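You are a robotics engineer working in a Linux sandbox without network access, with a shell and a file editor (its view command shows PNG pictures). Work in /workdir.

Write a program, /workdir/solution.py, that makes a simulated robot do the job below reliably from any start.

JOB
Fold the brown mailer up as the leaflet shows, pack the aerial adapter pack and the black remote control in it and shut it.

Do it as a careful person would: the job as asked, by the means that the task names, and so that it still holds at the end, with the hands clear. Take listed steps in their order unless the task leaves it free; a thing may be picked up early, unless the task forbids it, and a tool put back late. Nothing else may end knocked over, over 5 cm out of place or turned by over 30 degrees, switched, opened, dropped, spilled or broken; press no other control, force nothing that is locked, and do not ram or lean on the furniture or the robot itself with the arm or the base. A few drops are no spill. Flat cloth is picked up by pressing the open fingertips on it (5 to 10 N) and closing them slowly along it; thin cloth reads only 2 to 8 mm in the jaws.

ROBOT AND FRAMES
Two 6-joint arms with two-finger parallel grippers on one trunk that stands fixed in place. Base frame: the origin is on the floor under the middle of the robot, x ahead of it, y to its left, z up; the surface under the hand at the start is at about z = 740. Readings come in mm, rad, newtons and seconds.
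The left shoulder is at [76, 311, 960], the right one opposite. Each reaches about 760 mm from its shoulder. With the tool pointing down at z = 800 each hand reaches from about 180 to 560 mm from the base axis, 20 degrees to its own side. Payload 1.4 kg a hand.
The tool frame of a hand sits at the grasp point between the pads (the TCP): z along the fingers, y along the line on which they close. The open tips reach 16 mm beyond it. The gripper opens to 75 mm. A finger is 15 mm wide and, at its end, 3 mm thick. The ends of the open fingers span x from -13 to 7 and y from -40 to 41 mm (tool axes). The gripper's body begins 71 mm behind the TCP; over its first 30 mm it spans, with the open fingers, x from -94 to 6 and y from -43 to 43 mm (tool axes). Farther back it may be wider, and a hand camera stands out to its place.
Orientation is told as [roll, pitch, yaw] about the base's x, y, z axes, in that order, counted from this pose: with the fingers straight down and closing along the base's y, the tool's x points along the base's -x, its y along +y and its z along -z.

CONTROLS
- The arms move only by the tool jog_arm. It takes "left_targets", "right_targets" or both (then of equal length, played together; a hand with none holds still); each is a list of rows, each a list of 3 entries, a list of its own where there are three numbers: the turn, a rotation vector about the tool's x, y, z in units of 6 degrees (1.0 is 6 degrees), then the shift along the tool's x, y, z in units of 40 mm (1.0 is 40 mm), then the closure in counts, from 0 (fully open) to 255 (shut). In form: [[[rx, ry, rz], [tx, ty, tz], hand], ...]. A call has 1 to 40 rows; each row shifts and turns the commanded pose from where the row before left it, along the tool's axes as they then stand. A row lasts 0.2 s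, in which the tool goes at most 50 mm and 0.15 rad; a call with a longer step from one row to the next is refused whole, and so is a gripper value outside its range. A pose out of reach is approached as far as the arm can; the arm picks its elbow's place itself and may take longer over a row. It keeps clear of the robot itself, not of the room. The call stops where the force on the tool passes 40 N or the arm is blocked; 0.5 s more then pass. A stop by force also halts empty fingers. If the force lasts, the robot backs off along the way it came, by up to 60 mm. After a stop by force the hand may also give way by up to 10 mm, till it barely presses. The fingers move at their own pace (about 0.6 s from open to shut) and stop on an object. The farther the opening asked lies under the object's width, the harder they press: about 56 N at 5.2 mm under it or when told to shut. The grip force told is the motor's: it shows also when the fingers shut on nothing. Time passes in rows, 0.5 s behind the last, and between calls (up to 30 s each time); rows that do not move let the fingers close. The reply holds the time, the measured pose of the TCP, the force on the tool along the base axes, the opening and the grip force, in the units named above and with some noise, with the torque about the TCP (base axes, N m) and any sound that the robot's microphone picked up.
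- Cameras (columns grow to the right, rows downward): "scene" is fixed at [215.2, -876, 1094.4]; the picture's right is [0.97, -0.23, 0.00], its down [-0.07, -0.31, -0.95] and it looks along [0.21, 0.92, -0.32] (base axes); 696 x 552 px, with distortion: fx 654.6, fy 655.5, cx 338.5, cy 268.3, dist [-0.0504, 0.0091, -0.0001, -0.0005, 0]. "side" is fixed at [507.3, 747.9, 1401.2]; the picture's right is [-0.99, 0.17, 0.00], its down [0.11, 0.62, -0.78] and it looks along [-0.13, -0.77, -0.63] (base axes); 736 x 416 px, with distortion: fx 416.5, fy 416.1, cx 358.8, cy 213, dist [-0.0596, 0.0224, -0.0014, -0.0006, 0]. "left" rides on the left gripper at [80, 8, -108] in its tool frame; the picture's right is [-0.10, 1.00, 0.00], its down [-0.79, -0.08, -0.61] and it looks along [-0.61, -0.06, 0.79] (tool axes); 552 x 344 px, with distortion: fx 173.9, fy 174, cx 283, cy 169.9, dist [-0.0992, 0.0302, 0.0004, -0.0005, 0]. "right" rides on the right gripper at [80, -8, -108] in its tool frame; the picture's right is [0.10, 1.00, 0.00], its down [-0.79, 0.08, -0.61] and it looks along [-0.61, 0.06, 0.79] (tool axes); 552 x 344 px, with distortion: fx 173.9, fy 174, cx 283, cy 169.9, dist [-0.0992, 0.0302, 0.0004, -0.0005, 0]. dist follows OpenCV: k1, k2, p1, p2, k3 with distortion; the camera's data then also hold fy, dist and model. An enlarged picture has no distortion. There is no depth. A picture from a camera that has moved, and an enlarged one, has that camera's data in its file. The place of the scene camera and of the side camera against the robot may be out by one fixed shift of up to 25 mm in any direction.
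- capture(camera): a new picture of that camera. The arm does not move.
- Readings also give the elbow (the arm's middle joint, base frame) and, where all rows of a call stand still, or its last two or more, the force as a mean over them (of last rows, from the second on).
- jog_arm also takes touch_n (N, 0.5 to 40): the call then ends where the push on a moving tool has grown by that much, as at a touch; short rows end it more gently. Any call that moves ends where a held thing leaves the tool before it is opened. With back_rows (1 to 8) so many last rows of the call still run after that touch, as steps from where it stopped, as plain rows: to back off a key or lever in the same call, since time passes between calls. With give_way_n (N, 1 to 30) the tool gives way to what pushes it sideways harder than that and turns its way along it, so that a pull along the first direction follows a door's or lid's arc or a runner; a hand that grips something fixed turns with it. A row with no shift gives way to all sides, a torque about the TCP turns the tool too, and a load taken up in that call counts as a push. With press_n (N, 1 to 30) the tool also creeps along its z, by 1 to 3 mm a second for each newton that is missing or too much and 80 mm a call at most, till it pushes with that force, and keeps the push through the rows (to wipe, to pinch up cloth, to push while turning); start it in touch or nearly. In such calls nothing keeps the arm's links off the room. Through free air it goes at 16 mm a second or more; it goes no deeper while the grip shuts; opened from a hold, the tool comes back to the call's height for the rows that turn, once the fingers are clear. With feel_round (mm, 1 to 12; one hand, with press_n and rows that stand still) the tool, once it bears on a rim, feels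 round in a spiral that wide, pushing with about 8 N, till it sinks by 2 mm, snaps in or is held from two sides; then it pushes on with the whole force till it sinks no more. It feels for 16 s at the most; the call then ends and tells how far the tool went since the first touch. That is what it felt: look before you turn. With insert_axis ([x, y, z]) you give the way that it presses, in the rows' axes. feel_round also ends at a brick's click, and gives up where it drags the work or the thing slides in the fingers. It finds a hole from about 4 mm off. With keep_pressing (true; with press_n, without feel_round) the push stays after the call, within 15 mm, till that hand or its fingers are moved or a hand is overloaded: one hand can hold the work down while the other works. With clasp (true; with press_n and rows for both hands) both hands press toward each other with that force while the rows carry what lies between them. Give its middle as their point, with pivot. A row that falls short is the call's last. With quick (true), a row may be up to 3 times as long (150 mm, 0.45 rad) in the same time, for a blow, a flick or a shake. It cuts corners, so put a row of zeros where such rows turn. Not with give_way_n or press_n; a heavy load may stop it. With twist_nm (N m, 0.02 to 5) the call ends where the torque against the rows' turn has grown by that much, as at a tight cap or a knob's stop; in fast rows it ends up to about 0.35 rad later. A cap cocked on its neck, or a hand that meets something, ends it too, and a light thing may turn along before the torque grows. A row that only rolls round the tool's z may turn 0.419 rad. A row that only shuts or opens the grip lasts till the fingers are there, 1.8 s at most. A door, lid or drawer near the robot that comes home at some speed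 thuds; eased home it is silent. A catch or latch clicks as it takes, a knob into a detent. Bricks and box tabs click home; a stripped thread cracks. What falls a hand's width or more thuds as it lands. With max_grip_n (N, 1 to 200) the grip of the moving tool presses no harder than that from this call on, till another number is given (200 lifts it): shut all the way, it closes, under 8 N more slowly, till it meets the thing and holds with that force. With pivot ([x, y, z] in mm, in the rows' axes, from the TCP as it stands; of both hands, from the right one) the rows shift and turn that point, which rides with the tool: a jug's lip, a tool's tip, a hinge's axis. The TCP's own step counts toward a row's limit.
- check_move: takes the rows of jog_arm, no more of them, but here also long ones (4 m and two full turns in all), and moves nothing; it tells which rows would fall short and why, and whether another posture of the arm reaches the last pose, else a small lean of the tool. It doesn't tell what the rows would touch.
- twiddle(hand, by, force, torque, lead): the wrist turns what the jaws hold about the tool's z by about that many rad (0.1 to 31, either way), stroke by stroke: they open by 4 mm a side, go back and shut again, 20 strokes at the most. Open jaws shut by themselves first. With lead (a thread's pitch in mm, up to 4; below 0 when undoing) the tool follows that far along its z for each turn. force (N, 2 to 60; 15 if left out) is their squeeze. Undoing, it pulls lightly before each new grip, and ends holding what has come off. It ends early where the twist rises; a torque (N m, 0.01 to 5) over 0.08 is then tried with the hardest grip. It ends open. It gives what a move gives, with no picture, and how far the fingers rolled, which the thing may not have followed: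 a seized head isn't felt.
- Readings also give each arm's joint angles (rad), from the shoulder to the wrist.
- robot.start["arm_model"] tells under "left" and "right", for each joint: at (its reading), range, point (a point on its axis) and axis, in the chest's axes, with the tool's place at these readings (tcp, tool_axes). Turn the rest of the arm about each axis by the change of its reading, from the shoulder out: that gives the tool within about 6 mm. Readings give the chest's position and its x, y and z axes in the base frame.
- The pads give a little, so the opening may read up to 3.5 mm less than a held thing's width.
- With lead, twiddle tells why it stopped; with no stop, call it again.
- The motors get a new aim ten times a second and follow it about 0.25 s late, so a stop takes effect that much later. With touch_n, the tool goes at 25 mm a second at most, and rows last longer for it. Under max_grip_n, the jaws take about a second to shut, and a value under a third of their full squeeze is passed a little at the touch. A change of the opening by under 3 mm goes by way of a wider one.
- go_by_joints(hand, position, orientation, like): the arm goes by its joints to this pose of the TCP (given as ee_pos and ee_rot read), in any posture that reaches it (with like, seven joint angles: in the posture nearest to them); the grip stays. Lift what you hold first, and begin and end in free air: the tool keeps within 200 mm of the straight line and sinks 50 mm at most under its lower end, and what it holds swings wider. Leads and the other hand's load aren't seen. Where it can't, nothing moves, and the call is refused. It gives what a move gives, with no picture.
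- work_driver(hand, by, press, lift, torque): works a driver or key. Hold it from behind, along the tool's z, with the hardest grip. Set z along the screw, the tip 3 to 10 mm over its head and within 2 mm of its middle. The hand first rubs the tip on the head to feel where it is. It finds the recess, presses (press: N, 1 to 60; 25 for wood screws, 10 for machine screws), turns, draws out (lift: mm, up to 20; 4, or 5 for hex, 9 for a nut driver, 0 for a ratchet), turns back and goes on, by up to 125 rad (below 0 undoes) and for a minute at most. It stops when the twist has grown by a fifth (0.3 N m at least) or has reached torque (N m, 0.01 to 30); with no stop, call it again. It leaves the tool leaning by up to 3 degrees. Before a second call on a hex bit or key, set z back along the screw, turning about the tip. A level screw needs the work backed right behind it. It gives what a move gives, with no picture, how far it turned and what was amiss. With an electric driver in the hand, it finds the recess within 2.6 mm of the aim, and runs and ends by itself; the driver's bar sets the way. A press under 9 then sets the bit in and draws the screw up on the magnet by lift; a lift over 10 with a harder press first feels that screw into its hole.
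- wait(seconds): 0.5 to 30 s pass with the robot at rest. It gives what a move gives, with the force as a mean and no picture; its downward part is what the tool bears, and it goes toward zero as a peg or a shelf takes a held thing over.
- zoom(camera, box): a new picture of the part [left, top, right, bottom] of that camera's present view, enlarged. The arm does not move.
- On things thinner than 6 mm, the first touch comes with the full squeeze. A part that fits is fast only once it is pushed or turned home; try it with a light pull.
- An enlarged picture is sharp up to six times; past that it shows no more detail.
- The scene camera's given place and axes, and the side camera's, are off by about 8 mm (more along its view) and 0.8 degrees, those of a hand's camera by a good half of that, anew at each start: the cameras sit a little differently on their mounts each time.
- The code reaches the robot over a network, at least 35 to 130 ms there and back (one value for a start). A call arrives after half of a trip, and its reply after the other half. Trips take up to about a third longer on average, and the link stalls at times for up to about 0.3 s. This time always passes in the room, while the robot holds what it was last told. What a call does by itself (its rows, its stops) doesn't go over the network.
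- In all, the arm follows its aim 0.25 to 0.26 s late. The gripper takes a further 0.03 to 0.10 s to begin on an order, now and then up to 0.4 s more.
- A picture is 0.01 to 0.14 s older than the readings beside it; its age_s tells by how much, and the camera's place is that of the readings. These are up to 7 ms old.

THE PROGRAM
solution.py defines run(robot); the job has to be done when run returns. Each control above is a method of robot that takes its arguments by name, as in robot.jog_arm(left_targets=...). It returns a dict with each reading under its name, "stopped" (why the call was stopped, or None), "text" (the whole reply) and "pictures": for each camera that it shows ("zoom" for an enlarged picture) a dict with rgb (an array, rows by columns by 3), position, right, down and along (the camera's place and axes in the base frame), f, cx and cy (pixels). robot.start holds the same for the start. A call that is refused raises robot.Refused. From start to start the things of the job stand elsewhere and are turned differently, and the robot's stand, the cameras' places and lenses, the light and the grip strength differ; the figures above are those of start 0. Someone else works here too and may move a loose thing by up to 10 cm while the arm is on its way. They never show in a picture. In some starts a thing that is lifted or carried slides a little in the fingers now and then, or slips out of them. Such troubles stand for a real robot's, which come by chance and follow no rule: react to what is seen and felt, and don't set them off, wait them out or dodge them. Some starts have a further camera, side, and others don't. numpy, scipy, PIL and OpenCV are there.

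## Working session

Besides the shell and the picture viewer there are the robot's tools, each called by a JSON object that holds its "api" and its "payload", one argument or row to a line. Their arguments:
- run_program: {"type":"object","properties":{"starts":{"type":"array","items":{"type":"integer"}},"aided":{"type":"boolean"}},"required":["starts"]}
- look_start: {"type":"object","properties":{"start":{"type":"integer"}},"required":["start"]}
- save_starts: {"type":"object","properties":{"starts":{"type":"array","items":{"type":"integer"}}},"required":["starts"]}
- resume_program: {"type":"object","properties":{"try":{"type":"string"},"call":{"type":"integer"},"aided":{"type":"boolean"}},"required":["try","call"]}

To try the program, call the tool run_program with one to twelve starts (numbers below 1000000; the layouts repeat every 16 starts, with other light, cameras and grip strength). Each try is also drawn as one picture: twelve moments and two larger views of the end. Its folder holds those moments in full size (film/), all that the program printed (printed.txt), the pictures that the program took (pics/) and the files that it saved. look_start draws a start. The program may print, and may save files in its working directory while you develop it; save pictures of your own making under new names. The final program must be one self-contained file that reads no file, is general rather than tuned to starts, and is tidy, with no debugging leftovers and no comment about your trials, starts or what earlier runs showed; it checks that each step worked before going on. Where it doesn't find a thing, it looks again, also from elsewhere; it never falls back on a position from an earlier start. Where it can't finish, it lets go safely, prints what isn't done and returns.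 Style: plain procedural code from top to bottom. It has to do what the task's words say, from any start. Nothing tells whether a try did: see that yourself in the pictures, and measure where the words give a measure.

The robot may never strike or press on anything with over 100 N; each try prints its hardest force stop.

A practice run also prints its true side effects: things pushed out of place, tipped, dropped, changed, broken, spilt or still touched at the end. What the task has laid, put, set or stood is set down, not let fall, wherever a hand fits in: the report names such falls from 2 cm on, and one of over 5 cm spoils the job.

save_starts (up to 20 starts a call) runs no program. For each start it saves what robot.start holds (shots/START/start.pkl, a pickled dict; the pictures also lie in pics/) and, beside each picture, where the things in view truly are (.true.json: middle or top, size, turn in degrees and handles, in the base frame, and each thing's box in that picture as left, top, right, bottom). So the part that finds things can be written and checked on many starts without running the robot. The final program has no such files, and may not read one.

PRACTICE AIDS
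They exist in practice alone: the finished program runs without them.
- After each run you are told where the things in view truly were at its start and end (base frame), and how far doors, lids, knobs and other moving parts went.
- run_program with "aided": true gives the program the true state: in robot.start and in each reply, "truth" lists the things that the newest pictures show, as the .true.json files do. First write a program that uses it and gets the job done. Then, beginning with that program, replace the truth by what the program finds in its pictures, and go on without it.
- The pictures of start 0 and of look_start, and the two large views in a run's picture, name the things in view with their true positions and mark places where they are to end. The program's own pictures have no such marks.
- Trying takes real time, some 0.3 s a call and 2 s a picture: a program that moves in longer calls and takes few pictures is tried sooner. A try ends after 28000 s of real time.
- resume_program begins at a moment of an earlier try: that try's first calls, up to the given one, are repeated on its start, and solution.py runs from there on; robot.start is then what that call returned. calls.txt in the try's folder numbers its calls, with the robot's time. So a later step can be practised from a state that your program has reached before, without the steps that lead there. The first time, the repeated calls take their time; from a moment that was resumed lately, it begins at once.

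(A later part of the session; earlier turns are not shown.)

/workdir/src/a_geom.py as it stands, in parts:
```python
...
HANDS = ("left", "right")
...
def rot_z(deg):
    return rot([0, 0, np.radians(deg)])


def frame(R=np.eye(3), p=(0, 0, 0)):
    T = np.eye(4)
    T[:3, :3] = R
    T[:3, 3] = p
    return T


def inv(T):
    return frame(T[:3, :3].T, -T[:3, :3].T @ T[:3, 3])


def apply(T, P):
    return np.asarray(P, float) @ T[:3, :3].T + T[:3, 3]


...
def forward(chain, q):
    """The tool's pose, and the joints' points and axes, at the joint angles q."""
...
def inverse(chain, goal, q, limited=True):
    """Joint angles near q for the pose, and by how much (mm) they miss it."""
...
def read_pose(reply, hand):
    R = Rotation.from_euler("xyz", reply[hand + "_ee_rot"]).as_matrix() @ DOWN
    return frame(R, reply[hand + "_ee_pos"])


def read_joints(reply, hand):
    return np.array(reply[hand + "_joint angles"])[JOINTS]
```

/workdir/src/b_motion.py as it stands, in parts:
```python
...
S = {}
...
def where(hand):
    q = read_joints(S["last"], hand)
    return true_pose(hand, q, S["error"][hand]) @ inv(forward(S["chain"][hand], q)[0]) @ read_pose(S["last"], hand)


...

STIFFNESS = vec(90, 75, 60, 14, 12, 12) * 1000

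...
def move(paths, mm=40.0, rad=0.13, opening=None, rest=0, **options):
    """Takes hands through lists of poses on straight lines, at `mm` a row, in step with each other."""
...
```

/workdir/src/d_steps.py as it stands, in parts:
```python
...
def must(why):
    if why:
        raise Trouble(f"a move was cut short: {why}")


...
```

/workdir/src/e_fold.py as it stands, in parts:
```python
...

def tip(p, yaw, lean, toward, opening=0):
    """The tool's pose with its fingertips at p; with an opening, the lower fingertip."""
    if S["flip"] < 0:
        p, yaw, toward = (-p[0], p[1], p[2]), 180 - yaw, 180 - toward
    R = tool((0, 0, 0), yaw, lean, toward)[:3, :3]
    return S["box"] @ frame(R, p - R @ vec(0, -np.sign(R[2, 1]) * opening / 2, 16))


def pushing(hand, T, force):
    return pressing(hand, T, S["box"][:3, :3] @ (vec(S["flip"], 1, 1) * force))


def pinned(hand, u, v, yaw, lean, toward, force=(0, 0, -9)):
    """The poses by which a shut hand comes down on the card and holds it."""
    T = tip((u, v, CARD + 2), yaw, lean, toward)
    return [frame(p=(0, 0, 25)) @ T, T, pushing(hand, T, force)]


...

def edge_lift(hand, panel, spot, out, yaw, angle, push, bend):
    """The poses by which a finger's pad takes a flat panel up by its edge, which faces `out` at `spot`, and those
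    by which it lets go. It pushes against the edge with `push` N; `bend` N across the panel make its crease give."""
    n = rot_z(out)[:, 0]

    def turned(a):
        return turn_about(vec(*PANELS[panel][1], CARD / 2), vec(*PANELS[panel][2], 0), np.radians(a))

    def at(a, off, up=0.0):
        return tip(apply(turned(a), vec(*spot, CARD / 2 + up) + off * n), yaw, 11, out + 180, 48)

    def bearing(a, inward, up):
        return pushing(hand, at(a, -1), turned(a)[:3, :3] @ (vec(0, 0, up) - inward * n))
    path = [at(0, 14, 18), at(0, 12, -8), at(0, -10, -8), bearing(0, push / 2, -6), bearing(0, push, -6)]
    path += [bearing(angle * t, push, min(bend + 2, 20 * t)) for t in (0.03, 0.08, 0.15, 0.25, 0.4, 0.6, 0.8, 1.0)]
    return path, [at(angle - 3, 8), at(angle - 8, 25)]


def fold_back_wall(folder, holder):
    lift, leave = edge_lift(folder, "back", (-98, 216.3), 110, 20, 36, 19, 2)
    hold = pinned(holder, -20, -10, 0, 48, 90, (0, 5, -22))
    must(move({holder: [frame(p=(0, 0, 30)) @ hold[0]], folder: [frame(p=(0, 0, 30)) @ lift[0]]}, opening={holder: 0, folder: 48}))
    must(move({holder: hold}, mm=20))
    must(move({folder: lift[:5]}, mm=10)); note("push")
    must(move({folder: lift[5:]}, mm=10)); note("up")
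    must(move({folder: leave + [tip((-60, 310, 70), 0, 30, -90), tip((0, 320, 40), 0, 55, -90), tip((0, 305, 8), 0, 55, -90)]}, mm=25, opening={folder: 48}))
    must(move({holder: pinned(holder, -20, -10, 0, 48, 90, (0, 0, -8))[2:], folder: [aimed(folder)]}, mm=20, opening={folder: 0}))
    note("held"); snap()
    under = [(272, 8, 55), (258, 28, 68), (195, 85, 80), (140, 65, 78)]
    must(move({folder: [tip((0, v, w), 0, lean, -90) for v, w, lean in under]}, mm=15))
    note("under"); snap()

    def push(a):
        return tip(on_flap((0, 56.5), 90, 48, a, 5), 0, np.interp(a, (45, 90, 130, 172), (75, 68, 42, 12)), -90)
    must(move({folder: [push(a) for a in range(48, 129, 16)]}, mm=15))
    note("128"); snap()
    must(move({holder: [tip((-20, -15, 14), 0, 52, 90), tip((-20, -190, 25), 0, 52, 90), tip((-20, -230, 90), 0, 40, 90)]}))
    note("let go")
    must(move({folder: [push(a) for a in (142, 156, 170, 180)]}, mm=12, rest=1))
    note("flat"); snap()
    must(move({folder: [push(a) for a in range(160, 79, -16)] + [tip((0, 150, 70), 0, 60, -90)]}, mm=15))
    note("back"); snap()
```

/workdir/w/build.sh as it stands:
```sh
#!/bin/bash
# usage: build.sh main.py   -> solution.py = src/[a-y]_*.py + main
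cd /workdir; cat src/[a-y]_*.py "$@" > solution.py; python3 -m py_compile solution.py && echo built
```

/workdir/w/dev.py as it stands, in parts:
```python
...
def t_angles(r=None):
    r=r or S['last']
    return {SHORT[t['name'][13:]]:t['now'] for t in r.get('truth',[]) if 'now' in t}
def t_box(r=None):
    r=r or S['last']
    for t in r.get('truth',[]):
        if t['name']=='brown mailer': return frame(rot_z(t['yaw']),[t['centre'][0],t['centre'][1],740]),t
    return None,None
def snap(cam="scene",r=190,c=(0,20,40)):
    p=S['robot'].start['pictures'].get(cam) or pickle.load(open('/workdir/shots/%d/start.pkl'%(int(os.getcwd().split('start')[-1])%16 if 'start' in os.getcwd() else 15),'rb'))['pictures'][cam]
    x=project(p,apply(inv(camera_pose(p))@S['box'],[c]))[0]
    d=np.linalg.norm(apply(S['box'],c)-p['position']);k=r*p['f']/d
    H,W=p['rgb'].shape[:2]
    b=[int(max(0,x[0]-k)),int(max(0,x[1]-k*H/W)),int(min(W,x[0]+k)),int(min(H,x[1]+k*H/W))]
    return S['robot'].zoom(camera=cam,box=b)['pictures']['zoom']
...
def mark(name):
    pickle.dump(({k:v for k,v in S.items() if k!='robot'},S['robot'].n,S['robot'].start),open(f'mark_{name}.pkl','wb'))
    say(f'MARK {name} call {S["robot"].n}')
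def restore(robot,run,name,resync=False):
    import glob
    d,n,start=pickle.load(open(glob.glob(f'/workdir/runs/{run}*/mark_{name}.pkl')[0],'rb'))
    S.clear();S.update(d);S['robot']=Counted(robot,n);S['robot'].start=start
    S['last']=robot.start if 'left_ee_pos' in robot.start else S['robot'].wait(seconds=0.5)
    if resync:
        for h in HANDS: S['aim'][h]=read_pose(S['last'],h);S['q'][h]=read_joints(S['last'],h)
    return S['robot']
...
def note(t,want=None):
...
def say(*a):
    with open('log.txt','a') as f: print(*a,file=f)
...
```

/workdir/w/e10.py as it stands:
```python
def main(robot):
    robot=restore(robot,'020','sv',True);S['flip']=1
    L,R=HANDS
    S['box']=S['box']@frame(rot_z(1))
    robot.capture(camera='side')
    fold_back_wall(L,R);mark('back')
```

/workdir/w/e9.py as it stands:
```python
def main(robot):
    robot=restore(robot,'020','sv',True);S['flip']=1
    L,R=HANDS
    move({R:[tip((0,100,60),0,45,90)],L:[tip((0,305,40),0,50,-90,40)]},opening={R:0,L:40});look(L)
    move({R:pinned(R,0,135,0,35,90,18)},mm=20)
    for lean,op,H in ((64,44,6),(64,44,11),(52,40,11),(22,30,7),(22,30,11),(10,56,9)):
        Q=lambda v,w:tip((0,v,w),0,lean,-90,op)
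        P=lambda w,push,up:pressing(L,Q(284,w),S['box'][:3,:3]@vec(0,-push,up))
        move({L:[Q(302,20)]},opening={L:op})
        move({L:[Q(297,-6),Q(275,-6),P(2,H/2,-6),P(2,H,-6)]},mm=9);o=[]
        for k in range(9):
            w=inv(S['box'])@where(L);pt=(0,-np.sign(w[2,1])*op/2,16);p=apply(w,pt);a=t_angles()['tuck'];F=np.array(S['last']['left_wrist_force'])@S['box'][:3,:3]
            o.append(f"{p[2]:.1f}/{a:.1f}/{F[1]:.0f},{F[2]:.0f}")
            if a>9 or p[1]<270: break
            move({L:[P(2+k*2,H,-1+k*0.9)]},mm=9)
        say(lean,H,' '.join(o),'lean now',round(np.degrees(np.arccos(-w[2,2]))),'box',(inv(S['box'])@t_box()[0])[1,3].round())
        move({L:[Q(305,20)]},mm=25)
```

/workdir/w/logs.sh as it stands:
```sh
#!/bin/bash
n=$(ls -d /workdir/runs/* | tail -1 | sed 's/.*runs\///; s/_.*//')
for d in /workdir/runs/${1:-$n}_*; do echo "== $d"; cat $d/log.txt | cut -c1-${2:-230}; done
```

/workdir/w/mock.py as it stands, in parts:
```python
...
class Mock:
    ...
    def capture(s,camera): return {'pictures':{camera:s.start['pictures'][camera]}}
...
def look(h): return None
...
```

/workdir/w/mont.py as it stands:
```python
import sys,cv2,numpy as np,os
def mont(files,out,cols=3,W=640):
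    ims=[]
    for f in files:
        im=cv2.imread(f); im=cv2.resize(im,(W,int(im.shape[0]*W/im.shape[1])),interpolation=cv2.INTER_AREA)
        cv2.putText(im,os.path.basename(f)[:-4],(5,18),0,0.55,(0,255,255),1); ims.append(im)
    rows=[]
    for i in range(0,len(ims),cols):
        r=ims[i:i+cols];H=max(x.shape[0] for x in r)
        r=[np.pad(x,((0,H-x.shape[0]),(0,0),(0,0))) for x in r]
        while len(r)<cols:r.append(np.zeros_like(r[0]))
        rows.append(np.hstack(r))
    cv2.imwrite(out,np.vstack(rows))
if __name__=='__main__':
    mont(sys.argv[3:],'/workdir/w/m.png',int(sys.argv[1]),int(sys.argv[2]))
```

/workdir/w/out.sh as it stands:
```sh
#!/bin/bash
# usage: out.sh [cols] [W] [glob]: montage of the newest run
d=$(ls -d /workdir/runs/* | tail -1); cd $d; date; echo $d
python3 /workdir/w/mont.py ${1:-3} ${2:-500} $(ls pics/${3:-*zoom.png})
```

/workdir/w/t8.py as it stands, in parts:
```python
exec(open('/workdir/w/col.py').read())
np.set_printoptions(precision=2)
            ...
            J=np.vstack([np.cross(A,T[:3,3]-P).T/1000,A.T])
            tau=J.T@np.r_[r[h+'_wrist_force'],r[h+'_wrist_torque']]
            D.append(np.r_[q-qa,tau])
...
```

{"api": "resume_program", "payload": {
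  "try": "018_start15",
  "call": 52,
  "aided": true
}}

```text
start 15: the program ran to its end; ended at 119 s after 17 calls; force stops 0; side effects: none; picture: runs/033_start15/film.png
truly, at the start (base frame, mm): brown mailer middle [297.0, -20.0, 741.0], turned -88.0 degrees; aerial adapter pack middle [283.0, -416.0, 750.0], turned 65.0 degrees; brown mailer inside top [301.0, -20.0, 743.0], turned -88.0 degrees; black remote control middle [354.0, 287.0, 749.0], turned -84.0 degrees; brown mailer right inner wall middle [306.0, -214.0, 741.0], turned to 0.0 degrees (shut 90.0, open 0.0); brown mailer right wall top middle [304.0, -179.0, 741.0], turned to 0.0 degrees (shut 90.0, open 0.0); brown mailer right outer wall middle [303.0, -145.0, 741.0], turned to -0.0 degrees (shut 90.0, open 0.0); brown mailer left outer wall middle [292.0, 105.0, 741.0], turned to -0.0 degrees (shut 90.0, open 0.0); brown mailer left wall top middle [290.0, 140.0, 741.0], turned to 0.0 degrees (shut 90.0, open 0.0); brown mailer right back ear middle [389.0, -131.0, 741.0], turned to 0.0 degrees (shut 90.0, open 0.0); brown mailer left back ear middle [379.0, 99.0, 741.0], turned to 0.0 degrees (shut 90.0, open 0.0); brown mailer left inner wall middle [289.0, 174.0, 741.0], turned to 0.0 degrees (shut 90.0, open 0.0); brown mailer right front ear middle [216.0, -138.0, 741.0], turned to -0.0 degrees (shut 90.0, open 0.0); brown mailer left front ear middle [206.0, 91.0, 741.0], turned to -0.0 degrees (shut 90.0, open 0.0); brown mailer back wall middle [385.0, -16.0, 741.0], turned to -0.0 degrees (shut 90.0, open 0.0); brown mailer left lid wing middle [467.0, 93.0, 741.0], turned to 0.0 degrees (shut 90.0, open 0.0)
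truly, at the end (base frame, mm): brown mailer middle [387.0, -104.0, 741.0], turned -11.0 degrees; aerial adapter pack middle [283.0, -416.0, 750.0], turned 65.0 degrees; brown mailer inside top [387.0, -100.0, 743.0], turned -11.0 degrees; black remote control middle [354.0, 287.0, 749.0], turned -84.0 degrees; brown mailer lid middle [419.0, 67.0, 742.0], turned to 0.2 degrees (shut 90.0, open 0.0); brown mailer tuck flap middle [435.0, 148.0, 742.0], turned to -0.0 degrees (shut 90.0, open 0.0); brown mailer back wall middle [403.0, -18.0, 742.0], turned to 0.0 degrees (shut 90.0, open 0.0); brown mailer left lid wing middle [316.0, 87.0, 742.0], turned to -0.2 degrees (shut 90.0, open 0.0); brown mailer right lid wing middle [523.0, 48.0, 742.0], turned to 0.1 degrees (shut 90.0, open 0.0); brown mailer left back ear middle [290.0, 2.0, 742.0], turned to 0.3 degrees (shut 90.0, open 0.0); brown mailer right back ear middle [516.0, -41.0, 742.0], turned to 0.6 degrees (shut 90.0, open 0.0); brown mailer front wall middle [370.0, -191.0, 742.0], turned to 0.3 degrees (shut 90.0, open 0.0); brown mailer left front ear middle [258.0, -168.0, 742.0], turned to 0.1 degrees (shut 90.0, open 0.0); brown mailer right front ear middle [483.0, -211.0, 742.0], turned to 0.1 degrees (shut 90.0, open 0.0); brown mailer left outer wall middle [264.0, -81.0, 742.0], turned to 0.3 degrees (shut 90.0, open 0.0); brown mailer right outer wall middle [510.0, -128.0, 742.0], turned to 0.7 degrees (shut 90.0, open 0.0)
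truly, parts that move: brown mailer right inner wall turns from 90 (shut) to 0 (open) degrees: 0 at the start, 0 to 0 on the way, 0 at the end; brown mailer right wall top turns from 90 (shut) to 0 (open) degrees: 0 at the start, 0 to 0 on the way, 0 at the end; brown mailer right outer wall turns from 90 (shut) to 0 (open) degrees: -0 at the start, -0 to 0.7 on the way, 0.7 at the end; brown mailer left outer wall turns from 90 (shut) to 0 (open) degrees: -0 at the start, -0 to 0.3 on the way, 0.3 at the end; brown mailer left wall top turns from 90 (shut) to 0 (open) degrees: 0 at the start, 0 to 0.1 on the way, 0.1 at the end; brown mailer right back ear turns from 90 (shut) to 0 (open) degrees: 0 at the start, 0 to 0.6 on the way, 0.6 at the end; brown mailer left back ear turns from 90 (shut) to 0 (open) degrees: 0 at the start, 0 to 0.3 on the way, 0.3 at the end; brown mailer left inner wall turns from 90 (shut) to 0 (open) degrees: 0 at the start, 0 to 0 on the way, 0 at the end
```

```bash
cd /workdir && w/logs.sh; w/out.sh
```

```text
== /workdir/runs/033_start15
push t=95 L[-45 134 34]F[0 0 -1]w48 R[-19 -11  1]F[1 -4 17]w0 off7,-15,-1,z0,t0 
up t=98 L[-46 97 124]F[1 0 0]w48 R[-19 -11  1]F[0 -3 18]w0 off7,-15,-1,z0,t0 
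held t=104 L[4 305 12]F[0 2 1]w0 R[-18 -12  3]F[0 1 5]w0 off7,-15,-1,z0,t0 
under t=107 L[1 139 65]F[2 1 0]w0 R[-18 -12  3]F[0 1 6]w0 off7,-15,-1,z0,t0 
128 t=110 L[1 31 40]F[-1 1 0]w0 R[-18 -12  3]F[-1 1 5]w0 off7,-15,-1,z0,t0 
let go t=113 L[1 31 41]F[0 -1 -1]w0 R[-16 -227  95]F[1 1 -1]w0 off7,-15,-1,z0,t0 
flat t=115 L[2 8 9]F[-1 1 1]w0 R[-17 -227  94]F[0 -1 -1]w0 off7,-15,-1,z0,t0 
back t=119 L[-1 147 68]F[0 0 -1]w0 R[-17 -227  94]F[0 0 -1]w0 off7,-15,-1,z0,t0 
MARK back call 38
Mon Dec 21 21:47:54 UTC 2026
/workdir/runs/033_start15
```

View /workdir/w/m.png

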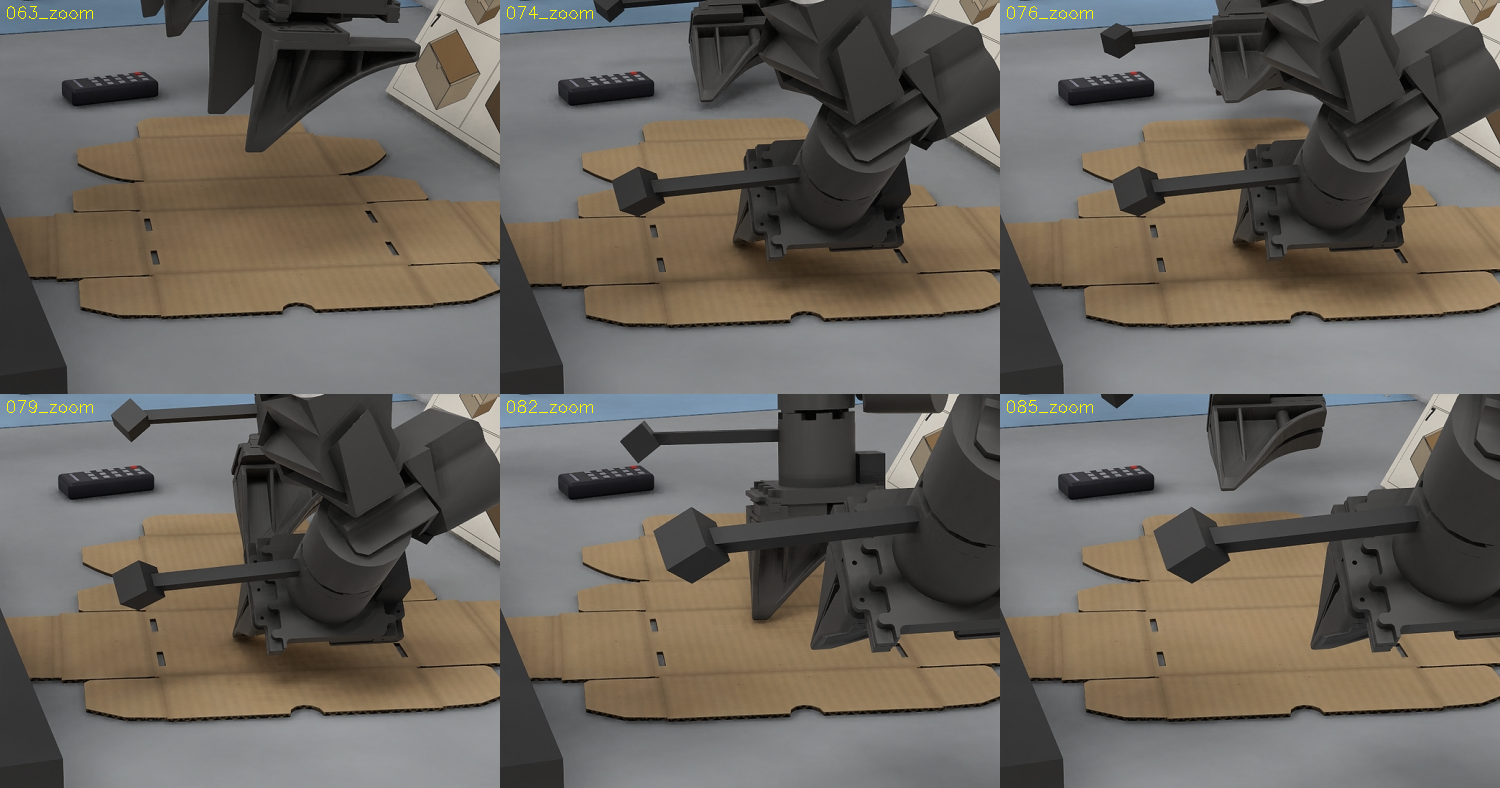

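```bash
cd /workdir && cat > w/t9.py <<'E'
exec(open('/workdir/w/col.py').read())
D={h:[] for h in HANDS}
for f in sorted(glob.glob('runs/02[1-9]*/moves.pkl')+glob.glob('runs/03*/moves.pkl')):
    log=pickle.load(open(f,'rb'));aim={}
    for a,r in log or []:
        for h in a: aim[h]=a[h][-1]
        if r['stopped']: aim={};continue
        for h in aim:
            ch=S['chain'][h];q=read_joints(r,h);T,P,A=forward(ch,q)
            qa=inverse(ch,aim[h]@inv(read_pose(r,h))@T,q,False)[0]
            F=np.array(r[h+'_wrist_force']);M=np.array(r[h+'_wrist_torque'])*1000
            tau=-(np.cross(A,T[:3,3]-P)@F+A@M)/1000
            if h in a: D[h].append((qa-q,tau))
import matplotlib;matplotlib.use('Agg');import matplotlib.pyplot as plt
fig,ax=plt.subplots(2,6,figsize=(18,6))
for i,h in enumerate(HANDS):
    X=np.array(D[h])
    for j in range(6):
        x,y=X[:,0,j],X[:,1,j];k=np.polyfit(x,y,1);print(h,j,np.round(k[0],1),round(k[1],2),round(np.std(y-np.polyval(k,x)),2));ax[i,j].plot(x,y,'.');ax[i,j].grid()
plt.tight_layout();plt.savefig('w/m.png',dpi=80)
E
python3 w/t9.py
```

```text
Traceback (most recent call last):
  File "/workdir/w/t9.py", line 14, in <module>
    import matplotlib;matplotlib.use('Agg');import matplotlib.pyplot as plt
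    ^^^^^^^^^^^^^^^^^
ModuleNotFoundError: No module named 'matplotlib'
```

```bash
cd /workdir && python3 - <<'E'
s=open('w/t9.py').read()
s=s[:s.index('import matplotlib')]+'''
rows=[]
for i,h in enumerate(HANDS):
    X=np.array(D[h]);ims=[]
    for j in range(6):
        x,y=X[:,0,j],X[:,1,j];k=np.polyfit(x,y,1);print(h,j,np.round(k[0],1),round(k[1],2),round(np.std(y-np.polyval(k,x)),2),'range',x.min().round(3),x.max().round(3),len(x))
        im=np.full((250,250,3),255,'u1');sx=115/abs(x).max();sy=115/abs(y).max()
        cv2.line(im,(0,125),(250,125),(200,200,200));cv2.line(im,(125,0),(125,250),(200,200,200))
        for a,b in zip(x,y): cv2.circle(im,(int(125+a*sx),int(125-b*sy)),2,(0,0,200),-1)
        ims.append(im)
    rows.append(np.hstack(ims))
cv2.imwrite('w/m.png',np.vstack(rows))
'''
open('w/t9.py','w').write(s)
E
python3 w/t9.py
```

```text
left 0 74.2 0.42 0.42 range -0.063 0.046 305
left 1 72.6 -0.07 0.57 range -0.024 0.126 305
left 2 58.8 -0.15 0.62 range -0.035 0.082 305
left 3 9.8 -0.03 0.38 range -0.153 0.066 305
left 4 10.3 0.02 0.14 range -0.159 0.25 305
left 5 9.1 0.08 0.07 range -0.083 0.039 305
right 0 65.9 0.09 0.26 range -0.02 0.039 189
right 1 71.4 -0.29 0.67 range -0.022 0.108 189
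right 2 55.9 -0.25 0.64 range -0.031 0.062 189
right 3 9.5 -0.06 0.27 range -0.132 0.099 189
right 4 10.6 0.06 0.12 range -0.202 0.214 189
right 5 10.0 -0.01 0.07 range -0.057 0.052 189
```

View /workdir/w/m.png

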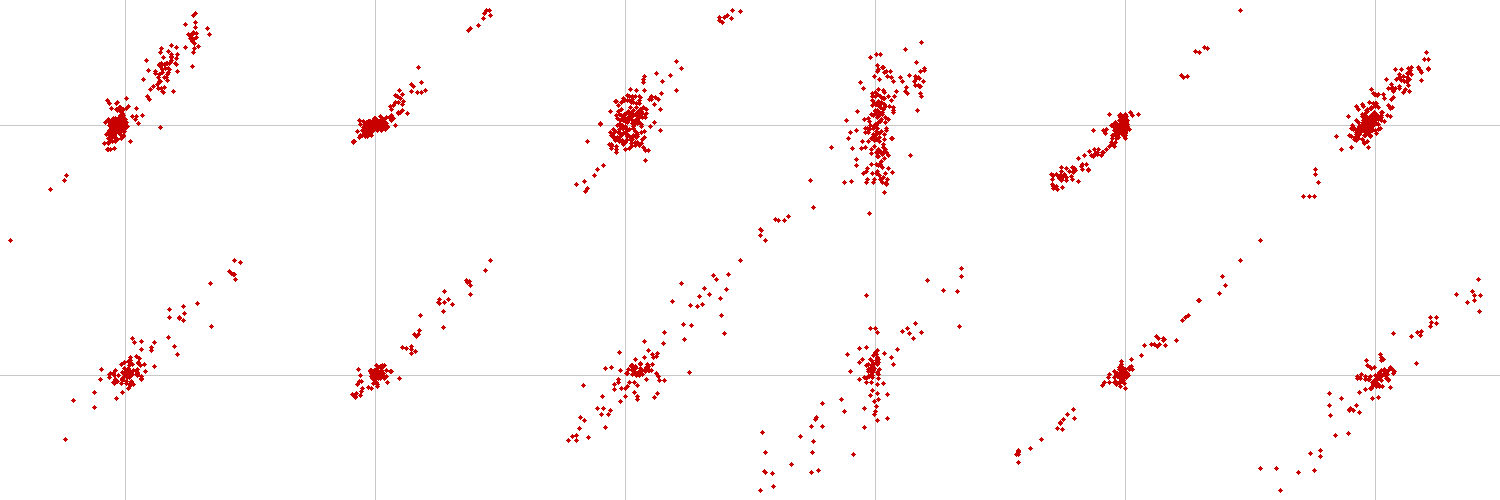

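```bash
cd /workdir && sed -i 's/STIFFNESS = vec(90, 75, 60, 14, 12, 12)/STIFFNESS = vec(70, 70, 56, 9.2, 9.5, 9.2)/' src/b_motion.py && sed -i 's/110, 20, 36, 19, 2)/110, 20, 36, 13.5, 2)/; s/(0, 5, -22))/(0, 4, -29))/' src/e_fold.py && w/build.sh w/dev.py w/e10.py
```

```text
built
```

{"api": "resume_program", "payload": {
  "try": "018_start15",
  "call": 52,
  "aided": true
}}

```text
start 15: the program ran to its end; ended at 103 s after 7 calls; force stops 1, the hardest at 40 N; side effects: kit box is still touched; picture: runs/034_start15/film.png
truly, at the start (base frame, mm): brown mailer middle [297.0, -20.0, 741.0], turned -88.0 degrees; aerial adapter pack middle [283.0, -416.0, 750.0], turned 65.0 degrees; brown mailer inside top [301.0, -20.0, 743.0], turned -88.0 degrees; black remote control middle [354.0, 287.0, 749.0], turned -84.0 degrees; brown mailer right inner wall middle [306.0, -214.0, 741.0], turned to 0.0 degrees (shut 90.0, open 0.0); brown mailer right wall top middle [304.0, -179.0, 741.0], turned to 0.0 degrees (shut 90.0, open 0.0); brown mailer right outer wall middle [303.0, -145.0, 741.0], turned to -0.0 degrees (shut 90.0, open 0.0); brown mailer left outer wall middle [292.0, 105.0, 741.0], turned to -0.0 degrees (shut 90.0, open 0.0); brown mailer left wall top middle [290.0, 140.0, 741.0], turned to 0.0 degrees (shut 90.0, open 0.0); brown mailer right back ear middle [389.0, -131.0, 741.0], turned to 0.0 degrees (shut 90.0, open 0.0); brown mailer left back ear middle [379.0, 99.0, 741.0], turned to 0.0 degrees (shut 90.0, open 0.0); brown mailer left inner wall middle [289.0, 174.0, 741.0], turned to 0.0 degrees (shut 90.0, open 0.0); brown mailer right front ear middle [216.0, -138.0, 741.0], turned to -0.0 degrees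 (shut 90.0, open 0.0); brown mailer left front ear middle [206.0, 91.0, 741.0], turned to -0.0 degrees (shut 90.0, open 0.0); brown mailer back wall middle [385.0, -16.0, 741.0], turned to -0.0 degrees (shut 90.0, open 0.0); brown mailer left lid wing middle [467.0, 93.0, 741.0], turned to 0.0 degrees (shut 90.0, open 0.0)
truly, at the end (base frame, mm): brown mailer middle [384.0, -90.0, 742.0], turned -11.0 degrees; aerial adapter pack middle [283.0, -416.0, 750.0], turned 65.0 degrees; brown mailer inside top [385.0, -86.0, 743.0], turned -11.0 degrees; black remote control middle [354.0, 287.0, 749.0], turned -84.0 degrees; brown mailer front wall middle [368.0, -176.0, 742.0], turned to 0.4 degrees (shut 90.0, open 0.0); brown mailer tuck flap middle [432.0, 163.0, 744.0], turned to 0.0 degrees (shut 90.0, open 0.0); brown mailer left outer wall middle [261.0, -67.0, 742.0], turned to 0.7 degrees (shut 90.0, open 0.0); brown mailer left front ear middle [255.0, -154.0, 742.0], turned to 0.1 degrees (shut 90.0, open 0.0); brown mailer back wall middle [401.0, -3.0, 742.0], turned to -0.0 degrees (shut 90.0, open 0.0); brown mailer left wall top middle [227.0, -60.0, 742.0], turned to 0.0 degrees (shut 90.0, open 0.0); brown mailer right outer wall middle [507.0, -113.0, 742.0], turned to 0.3 degrees (shut 90.0, open 0.0); brown mailer left back ear middle [287.0, 17.0, 742.0], turned to 0.6 degrees (shut 90.0, open 0.0); brown mailer right front ear middle [481.0, -196.0, 742.0], turned to 0.2 degrees (shut 90.0, open 0.0); brown mailer lid middle [417.0, 82.0, 743.0], turned to 1.1 degrees (shut 90.0, open 0.0); brown mailer right back ear middle [513.0, -26.0, 742.0], turned to 0.2 degrees (shut 90.0, open 0.0); brown mailer left inner wall middle [193.0, -54.0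, 743.0], turned to 0.0 degrees (shut 90.0, open 0.0)
truly, parts that move: brown mailer right inner wall turns from 90 (shut) to 0 (open) degrees: 0 at the start, 0 to 0 on the way, 0 at the end; brown mailer right wall top turns from 90 (shut) to 0 (open) degrees: 0 at the start, 0 to 0 on the way, 0 at the end; brown mailer right outer wall turns from 90 (shut) to 0 (open) degrees: -0 at the start, -0 to 0.3 on the way, 0.3 at the end; brown mailer left outer wall turns from 90 (shut) to 0 (open) degrees: -0 at the start, -0 to 0.7 on the way, 0.7 at the end; brown mailer left wall top turns from 90 (shut) to 0 (open) degrees: 0 at the start, 0 to 0 on the way, 0 at the end; brown mailer right back ear turns from 90 (shut) to 0 (open) degrees: 0 at the start, 0 to 0.2 on the way, 0.2 at the end; brown mailer left back ear turns from 90 (shut) to 0 (open) degrees: 0 at the start, 0 to 0.6 on the way, 0.6 at the end; brown mailer left inner wall turns from 90 (shut) to 0 (open) degrees: 0 at the start, 0 to 0 on the way, 0 at the end
```

```bash
cd /workdir && w/logs.sh; w/out.sh
```

```text
== /workdir/runs/034_start15
push t=95 L[-83 190  5]F[-9 12 4]w49 R[-24 -17 -5]F[0 -1 29]w0 off1,0,-0,z0,t0 
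up t=98 L[-42 96 126]F[-1 1 0]w48 R[-23 -18 -5]F[-1 -3 31]w0 off2,-2,-1,z0,t0 
,R);mark('back')
    ~~~~~~~~~~~~~~^^^^^
  File "solution.py", line 859, in fold_back_wall
    must(move({folder: leave + [tip((-60, 310, 70), 0, 30, -90), tip((0, 320, 40), 0, 55, -90), tip((0, 305, 8), 0, 55, -90)]}, mm=25, opening={folder: 48}))
    ~~~~^^^^^^^^^^^^^^^^^^^^^^^^^^^^^^^^^^^^^^^^^^^^^^^^^^^^^^^^^^^^^^^^^^^^^^^^^^^^^^^^^^^^^^^^^^^^^^^^^^^^^^^^^^^^^^^^^^^^^^^^^^^^^^^^^^^^^^^^^^^^^^^^^^^^^
  File "solution.py", line 708, in must
    raise Trouble(f"a move was cut short: {why}")
<run_path>.Trouble: a move was cut short: stopped in row 17 (left hand): the force on the tool passed its limit at 40 N (the readings are from after the stop); the commanded pose is now the measured one

fail t=103 STOP stopped in row 17 (left hand): the force on the tool passed its limit at 40 N (the reading L[3 313 25]F[0 1 0]w48 R[-22 -11  7]F[1 1 1]w0 off2,-2,-1,z1,t0 
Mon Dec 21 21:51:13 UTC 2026
/workdir/runs/034_start15
```

```bash
cd /workdir && cat > w/e11.py <<'E'
def main(robot):
    robot=restore(robot,'020','sv',True);S['flip']=1
    L,R=HANDS
    S['box']=S['box']@frame(rot_z(1))
    move({L:[tip((-20,20,60),0,50,-90)],R:[tip((-35,-135,50),0,11,90,48)]},opening={R:48,L:0});look(R)
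    move({L:pinned(L,-20,20,0,50,-90,(0,-2,-24))},mm=20)
    for name,u,v,yaw,lean,op,H in (('pad11',-35,-119.4,0,11,48,7),('pad5',-35,-119.4,0,5,70,7),('pad30',-35,-119.4,0,30,30,7),('pad48',-35,-119.4,0,48,40,7),
            ('outer8',-35,-123,0,8,0,7),('outer20',-35,-123,0,20,0,7),('outer-4',-35,-123,0,-4,0,7),('notch',0,-114,0,8,0,7),('padskew',-35,-119.4,25,11,48,7),('straight',-35,-126,-60,2,0,7)):
        Q=lambda dv,w:tip((u,v+dv,w),yaw,lean,90,op)
        P=lambda w,push,up:pushing(R,Q(1,w),(0,push,up))
        try:
            move({R:[Q(-18,20)]},opening={R:op})
            move({R:[Q(-12,-6),Q(8,-6),P(1.5,H/2,-6),P(1.5,H,-6)]},mm=9,rest=3);o=[];F0=np.array(S['last']['right_wrist_force'])@S['box'][:3,:3]
            v0=apply(inv(S['box'])@where(R),(0,0,16))[1];last=None
            for k in range(14):
                move({R:[P(1.5+k*1.2,H,0.5)]},mm=9,rest=2)
                p=apply(inv(S['box'])@where(R),(0,0,16));a=t_angles()['front'];F=np.array(S['last']['right_wrist_force'])@S['box'][:3,:3]
                if p[1]>v0+10: break
                o.append(f"{a:.1f}");last=F
                if a>9.5: o.append('HELD');break
            say(name,F0,' '.join(o),last,'box',(inv(S['box'])@t_box()[0])[1,3].round())
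            move({R:[Q(-18,20)]},mm=25)
        except Exception as e: say(name,str(e)[:200])
E
w/build.sh w/dev.py w/e11.py
```

```text
built
```

{"api": "resume_program", "payload": {
  "try": "018_start15",
  "call": 52,
  "aided": true
}}

```text
start 15: the program ran to its end; ended at 180 s after 60 calls; force stops 2, the hardest at 40 N; side effects: none; picture: runs/035_start15/film.png
truly, at the start (base frame, mm): brown mailer middle [297.0, -20.0, 741.0], turned -88.0 degrees; aerial adapter pack middle [283.0, -416.0, 750.0], turned 65.0 degrees; brown mailer inside top [301.0, -20.0, 743.0], turned -88.0 degrees; black remote control middle [354.0, 287.0, 749.0], turned -84.0 degrees; brown mailer right inner wall middle [306.0, -214.0, 741.0], turned to 0.0 degrees (shut 90.0, open 0.0); brown mailer right wall top middle [304.0, -179.0, 741.0], turned to 0.0 degrees (shut 90.0, open 0.0); brown mailer right outer wall middle [303.0, -145.0, 741.0], turned to -0.0 degrees (shut 90.0, open 0.0); brown mailer left outer wall middle [292.0, 105.0, 741.0], turned to -0.0 degrees (shut 90.0, open 0.0); brown mailer left wall top middle [290.0, 140.0, 741.0], turned to 0.0 degrees (shut 90.0, open 0.0); brown mailer right back ear middle [389.0, -131.0, 741.0], turned to 0.0 degrees (shut 90.0, open 0.0); brown mailer left back ear middle [379.0, 99.0, 741.0], turned to 0.0 degrees (shut 90.0, open 0.0); brown mailer left inner wall middle [289.0, 174.0, 741.0], turned to 0.0 degrees (shut 90.0, open 0.0); brown mailer right front ear middle [216.0, -138.0, 741.0], turned to -0.0 degrees (shut 90.0, open 0.0); brown mailer left front ear middle [206.0, 91.0, 741.0], turned to -0.0 degrees (shut 90.0, open 0.0); brown mailer back wall middle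 [385.0, -16.0, 741.0], turned to -0.0 degrees (shut 90.0, open 0.0); brown mailer left lid wing middle [467.0, 93.0, 741.0], turned to 0.0 degrees (shut 90.0, open 0.0)
truly, at the end (base frame, mm): brown mailer middle [390.0, -54.0, 741.0], turned -9.0 degrees; aerial adapter pack middle [283.0, -416.0, 750.0], turned 65.0 degrees; brown mailer inside top [390.0, -50.0, 743.0], turned -9.0 degrees; black remote control middle [354.0, 287.0, 749.0], turned -84.0 degrees; brown mailer front wall middle [377.0, -141.0, 742.0], turned to 0.4 degrees (shut 90.0, open 0.0); brown mailer back wall middle [403.0, 33.0, 741.0], turned to -0.0 degrees (shut 90.0, open 0.0); brown mailer left outer wall middle [266.0, -35.0, 741.0], turned to 0.0 degrees (shut 90.0, open 0.0); brown mailer left front ear middle [263.0, -122.0, 742.0], turned to 0.1 degrees (shut 90.0, open 0.0); brown mailer left back ear middle [289.0, 49.0, 742.0], turned to 0.1 degrees (shut 90.0, open 0.0); brown mailer left wall top middle [232.0, -30.0, 742.0], turned to 0.0 degrees (shut 90.0, open 0.0); brown mailer right outer wall middle [513.0, -72.0, 741.0], turned to -0.0 degrees (shut 90.0, open 0.0); brown mailer right front ear middle [490.0, -156.0, 742.0], turned to 0.1 degrees (shut 90.0, open 0.0); brown mailer right back ear middle [516.0, 15.0, 742.0], turned to 0.1 degrees (shut 90.0, open 0.0); brown mailer left inner wall middle [198.0, -25.0, 742.0], turned to 0.0 degrees (shut 90.0, open 0.0); brown mailer lid middle [415.0, 119.0, 741.0], turned to 0.0 degrees (shut 90.0, open 0.0); brown mailer right wall top middle [548.0, -77.0, 742.0], turned to 0.0 degrees (shut 90.0, open 0.0)
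truly, parts that move: brown mailer right inner wall turns from 90 (shut) to 0 (open) degrees: 0 at the start, 0 to 0 on the way, 0 at the end; brown mailer right wall top turns from 90 (shut) to 0 (open) degrees: 0 at the start, 0 to 0 on the way, 0 at the end; brown mailer right outer wall turns from 90 (shut) to 0 (open) degrees: -0 at the start, -0 to -0 on the way, -0 at the end; brown mailer left outer wall turns from 90 (shut) to 0 (open) degrees: -0 at the start, -0 to -0 on the way, 0 at the end; brown mailer left wall top turns from 90 (shut) to 0 (open) degrees: 0 at the start, 0 to 0 on the way, 0 at the end; brown mailer right back ear turns from 90 (shut) to 0 (open) degrees: 0 at the start, 0 to 0.2 on the way, 0.1 at the end; brown mailer left back ear turns from 90 (shut) to 0 (open) degrees: 0 at the start, 0 to 0.1 on the way, 0.1 at the end; brown mailer left inner wall turns from 90 (shut) to 0 (open) degrees: 0 at the start, 0 to 0 on the way, 0 at the end
```

```bash
cd /workdir && w/logs.sh
```

```text
== /workdir/runs/035_start15
pad11 [-0.1 -6.8  3.9] 2.5 3.6 4.2 4.6 6.1 6.2 [ 0.4 -6.4 -2. ] box 0.0
pad5 [-0.  -6.3  3.1] 2.0 2.4 3.8 5.0 5.0 6.5 7.8 7.8 9.3 9.9 HELD [-0.4 -5.4 -2.8] box 0.0
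pad30 [ 0.7 -6.1  5.4]  None box 0.0
pad48 [1.1 0.4 0.6]  None box 0.0
outer8 [-0.1 -1.7 -0.4]  None box 22.0
outer20 [0.2 1.4 0.9] 0.0 0.0 [ 0.3 -0.2 -0.6] box 22.0
outer-4 [ 0.1 -4.8  4.6]  None box 28.0
notch [-0.7 -1.   2.9]  None box 35.0
padskew [-0.8 -4.5  5.4]  None box 35.0
straight [-0.   0.1  0.3]  None box 35.0
```

```bash
cd /workdir && python3 - <<'E'
s=open('src/e_fold.py').read()
s=s.replace("yaw, 11, out + 180, 48)","yaw, 5 - a * follow, out + 180, 62 if a == 0 else 62, -1)")
s=s.replace("angle, push, bend):","angle, push, bend, follow=1.0):")
s=s.replace("""def tip(p, yaw, lean, toward, opening=0):
    \"\"\"The tool's pose with its fingertips at p; with an opening, the lower fingertip.\"\"\"""","""def tip(p, yaw, lean, toward, opening=0):
    \"\"\"The tool's pose with its fingertips at p; with an opening, the one that lies away from `toward`.\"\"\"""")
s=s.replace("-np.sign(R[2, 1]) * opening / 2","-np.sign(R[:, 1] @ rot_z(toward)[:, 0]) * opening / 2").replace("62 if a == 0 else 62, -1)","62)")
open('src/e_fold.py','w').write(s)
E
cat > w/e10.py <<'E'
def main(robot):
    robot=restore(robot,'020','sv',True);S['flip']=1
    L,R=HANDS
    S['box']=S['box']@frame(rot_z(1))
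    path,off=edge_lift(R,'front',(-35,-119.4),-90,0,38,8,2.7)
    move({L:[tip((-30,15,60),0,50,-90)],R:[frame(p=(0,0,30))@path[0]]},opening={R:62,L:0});look(R)
    move({L:pinned(L,-30,15,0,50,-90,(0,-2,-22))},mm=20);note('held')
    move({R:path[:5]},mm=9,rest=2);note('push')
    for p in path[5:]:
        move({R:[p]},mm=5,rest=2);note(' up')
    move({R:off},mm=12);note('off')
    path,off=edge_lift(L,'back',(-98,216.3),110,20,32,8,1.4,1.1)
    move({L:[tip((-30,15,40),0,50,-90),tip((-35,100,80),0,20,-90),frame(p=(0,0,30))@path[0]],R:[tip((0,-140,80),0,20,90),tip((0,-100,80),0,40,90),tip((-20,0,50),0,45,90)]},opening={L:62,R:0});look(L)
    move({R:pinned(R,-20,0,0,45,90,(0,2,-22))},mm=20)
    move({L:path[:5]},mm=9,rest=2);note('push')
    for p in path[5:]:
        move({L:[p]},mm=8,rest=2);note(' up')
    move({L:off},mm=25);look(L);note('off')
E
w/build.sh w/dev.py w/e10.py
```

```text
built
```

{"api": "resume_program", "payload": {
  "try": "018_start15",
  "call": 52,
  "aided": true
}}

```text
start 15: the program ran to its end; ended at 131 s after 27 calls; force stops 0; side effects: kit box is still touched; picture: runs/036_start15/film.png
truly, at the start (base frame, mm): brown mailer middle [297.0, -20.0, 741.0], turned -88.0 degrees; aerial adapter pack middle [283.0, -416.0, 750.0], turned 65.0 degrees; brown mailer inside top [301.0, -20.0, 743.0], turned -88.0 degrees; black remote control middle [354.0, 287.0, 749.0], turned -84.0 degrees; brown mailer right inner wall middle [306.0, -214.0, 741.0], turned to 0.0 degrees (shut 90.0, open 0.0); brown mailer right wall top middle [304.0, -179.0, 741.0], turned to 0.0 degrees (shut 90.0, open 0.0); brown mailer right outer wall middle [303.0, -145.0, 741.0], turned to -0.0 degrees (shut 90.0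, open 0.0); brown mailer left outer wall middle [292.0, 105.0, 741.0], turned to -0.0 degrees (shut 90.0, open 0.0); brown mailer left wall top middle [290.0, 140.0, 741.0], turned to 0.0 degrees (shut 90.0, open 0.0); brown mailer right back ear middle [389.0, -131.0, 741.0], turned to 0.0 degrees (shut 90.0, open 0.0); brown mailer left back ear middle [379.0, 99.0, 741.0], turned to 0.0 degrees (shut 90.0, open 0.0); brown mailer left inner wall middle [289.0, 174.0, 741.0], turned to 0.0 degrees (shut 90.0, open 0.0); brown mailer right front ear middle [216.0, -138.0, 741.0], turned to -0.0 degrees (shut 90.0, open 0.0); brown mailer left front ear middle [206.0, 91.0, 741.0], turned to -0.0 degrees (shut 90.0, open 0.0); brown mailer back wall middle [385.0, -16.0, 741.0], turned to -0.0 degrees (shut 90.0, open 0.0); brown mailer left lid wing middle [467.0, 93.0, 741.0], turned to 0.0 degrees (shut 90.0, open 0.0)
truly, at the end (base frame, mm): brown mailer middle [383.0, -82.0, 741.0], turned -11.0 degrees; aerial adapter pack middle [283.0, -416.0, 750.0], turned 65.0 degrees; brown mailer inside top [383.0, -78.0, 743.0], turned -11.0 degrees; black remote control middle [354.0, 287.0, 749.0], turned -84.0 degrees; brown mailer front wall middle [366.0, -168.0, 742.0], turned to 0.2 degrees (shut 90.0, open 0.0); brown mailer left lid wing middle [311.0, 109.0, 750.0], turned to 0.3 degrees (shut 90.0, open 0.0); brown mailer left outer wall middle [260.0, -59.0, 742.0], turned to 0.3 degrees (shut 90.0, open 0.0); brown mailer back wall middle [399.0, 5.0, 741.0], turned to -0.0 degrees (shut 90.0, open 0.0); brown mailer lid middle [415.0, 89.0, 749.0], turned to 8.3 degrees (shut 90.0, open 0.0); brown mailer left front ear middle [254.0, -146.0, 742.0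], turned to 0.1 degrees (shut 90.0, open 0.0); brown mailer left back ear middle [286.0, 25.0, 742.0], turned to 0.3 degrees (shut 90.0, open 0.0); brown mailer tuck flap middle [430.0, 169.0, 761.0], turned to 0.0 degrees (shut 90.0, open 0.0); brown mailer right outer wall middle [505.0, -105.0, 742.0], turned to 0.1 degrees (shut 90.0, open 0.0); brown mailer left wall top middle [226.0, -52.0, 742.0], turned to 0.0 degrees (shut 90.0, open 0.0); brown mailer right front ear middle [480.0, -188.0, 742.0], turned to 0.1 degrees (shut 90.0, open 0.0); brown mailer right back ear middle [512.0, -18.0, 742.0], turned to 0.2 degrees (shut 90.0, open 0.0)
truly, parts that move: brown mailer right inner wall turns from 90 (shut) to 0 (open) degrees: 0 at the start, 0 to 0 on the way, 0 at the end; brown mailer right wall top turns from 90 (shut) to 0 (open) degrees: 0 at the start, 0 to 0 on the way, 0 at the end; brown mailer right outer wall turns from 90 (shut) to 0 (open) degrees: -0 at the start, -0 to 0.1 on the way, 0.1 at the end; brown mailer left outer wall turns from 90 (shut) to 0 (open) degrees: -0 at the start, -0 to 0.3 on the way, 0.3 at the end; brown mailer left wall top turns from 90 (shut) to 0 (open) degrees: 0 at the start, 0 to 0 on the way, 0 at the end; brown mailer right back ear turns from 90 (shut) to 0 (open) degrees: 0 at the start, 0 to 0.2 on the way, 0.2 at the end; brown mailer left back ear turns from 90 (shut) to 0 (open) degrees: 0 at the start, 0 to 0.3 on the way, 0.3 at the end; brown mailer left inner wall turns from 90 (shut) to 0 (open) degrees: 0 at the start, 0 to 0 on the way, -0 at the end
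```

```bash
cd /workdir && w/logs.sh
```

```text
== /workdir/runs/036_start15
held t=91 L[-32 17  1]F[-1 3 25]w0 R[-33 -101  53]F[1 1 0]w63 off0,0,-0,z0,t0 
push t=95 L[-33 17  0]F[0 2 25]w0 R[-31 -82  3]F[0 -7 2]w63 off0,0,-0,z0,t0 
 up t=97 L[-33 17  0]F[-1 3 24]w0 R[-31 -82  7]F[-1 -8 0]w63 off0,0,-0,z0,t0 front=4
 up t=98 L[-33 17  0]F[0 3 24]w0 R[-31 -81 10]F[-1 -7 -1]w63 off0,0,-0,z0,t0 front=7
 up t=99 L[-33 17  0]F[0 3 25]w0 R[-11 -35 26]F[0 0 1]w62 off0,0,-0,z0,t0 
 up t=101 L[-33 17  0]F[0 2 24]w0 R[-8 -26 30]F[-1 -1 0]w62 off0,0,-0,z0,t0 
 up t=102 L[-33 17  0]F[0 2 25]w0 R[-9 -22 28]F[-1 -1 0]w62 off0,0,-0,z0,t0 
 up t=104 L[-33 17  0]F[0 2 24]w0 R[-9 -18 24]F[-1 -1 0]w62 off0,0,-0,z0,t0 
 up t=105 L[-33 17  0]F[-1 3 24]w0 R[-11 -15 19]F[0 -1 0]w62 off0,0,-0,z0,t0 
 up t=106 L[-33 17  0]F[1 -3 24]w0 R[-12 -25 24]F[1 -2 1]w62 off0,0,-0,z0,t0 
off t=109 L[-33 17  0]F[1 4 23]w0 R[-32 -104  33]F[1 2 0]w62 off0,0,-0,z0,t0 
push t=119 L[-87 189  2]F[-4 9 5]w63 R[-19 -6  0]F[-1 -2 25]w0 off-2,6,-1,z0,t0 
 up t=121 L[-87 189  6]F[-4 10 0]w63 R[-19 -6  0]F[0 -3 24]w0 off-1,6,-1,z0,t0 
 up t=122 L[-86 189 10]F[-3 9 0]w63 R[-19 -6  0]F[-1 -3 24]w0 off-1,6,-1,z0,t0 
 up t=123 L[-87 188 20]F[-4 11 -1]w63 R[-19 -6  0]F[-1 -3 25]w0 off-1,6,-1,z0,t0 back=4 lid=4 wing-=4
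 up t=124 L[-87 185 31]F[-4 10 1]w63 R[-19 -6  0]F[-1 -3 25]w0 off-1,6,-1,z0,t0 back=7 lid=7 wing-=6
 up t=126 L[-86 182 42]F[-4 10 1]w63 R[-19 -6  0]F[-1 -3 24]w0 off-1,6,-1,z0,t0 back=10 lid=10 wing-=7
 up t=127 L[-87 176 55]F[-4 9 2]w63 R[-19 -6  0]F[0 -3 24]w0 off-1,6,-1,z0,t0 back=14 lid=15 wing-=7
 up t=128 L[-67 137 58]F[-2 1 0]w62 R[-19 -6  0]F[0 -2 24]w0 off-1,6,-1,z0,t0 lid=8
 up t=130 L[-56 108 60]F[-1 1 1]w62 R[-19 -6  0]F[-1 -2 23]w0 off-1,6,-1,z0,t0 lid=8
off t=131 L[-93 195 64]F[1 -2 0]w62 R[-19 -6  0]F[0 -4 24]w0 off-1,6,-1,z0,t0 lid=8
```

```bash
cd /workdir && python3 - <<'E'
s=open('src/e_fold.py').read()
i=s.index('def fold_back_wall');j=s.index('    note("held"); snap()')
s=s[:i]+'''def fold_back_wall(folder, holder):
    lift, leave = edge_lift(folder, "back", (-98, 216.3), 110, 20, 28, 9, 1.4, 1.2)
    hold = pinned(holder, -20, -10, 0, 48, 90, (0, 2, -22))
    must(move({holder: [frame(p=(0, 0, 30)) @ hold[0]], folder: [frame(p=(0, 0, 30)) @ lift[0]]}, opening={holder: 0, folder: 62}))
    must(move({holder: hold}, mm=20))
    must(move({folder: lift[:5]}, mm=10)); note("push")
    must(move({folder: lift[5:]}, mm=8)); note("up")
    must(move({folder: leave + [tip((-60, 310, 80), 0, 20, -90)]}, mm=25))
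    must(move({holder: pinned(holder, -20, -10, 0, 48, 90, (0, 0, -10))[2:], folder: [tip((0, 320, 40), 0, 55, -90), tip((0, 305, 4), 0, 55, -90)]}, mm=20, opening={folder: 0}))
'''+s[j:]
s=s.replace("(272, 8, 55)","(274, 4, 55)").replace("holder: [tip((-20, -15, 14)","holder: [hold[1], tip((-20, -15, 14)")
open('src/e_fold.py','w').write(s)
E
cat > w/e10.py <<'E'
def main(robot):
    robot=restore(robot,'020','sv',True);S['flip']=1
    L,R=HANDS
    S['box']=S['box']@frame(rot_z(1))
    robot.capture(camera='side')
    fold_back_wall(L,R);mark('back')
E
w/build.sh w/dev.py w/e10.py
```

```text
built
```

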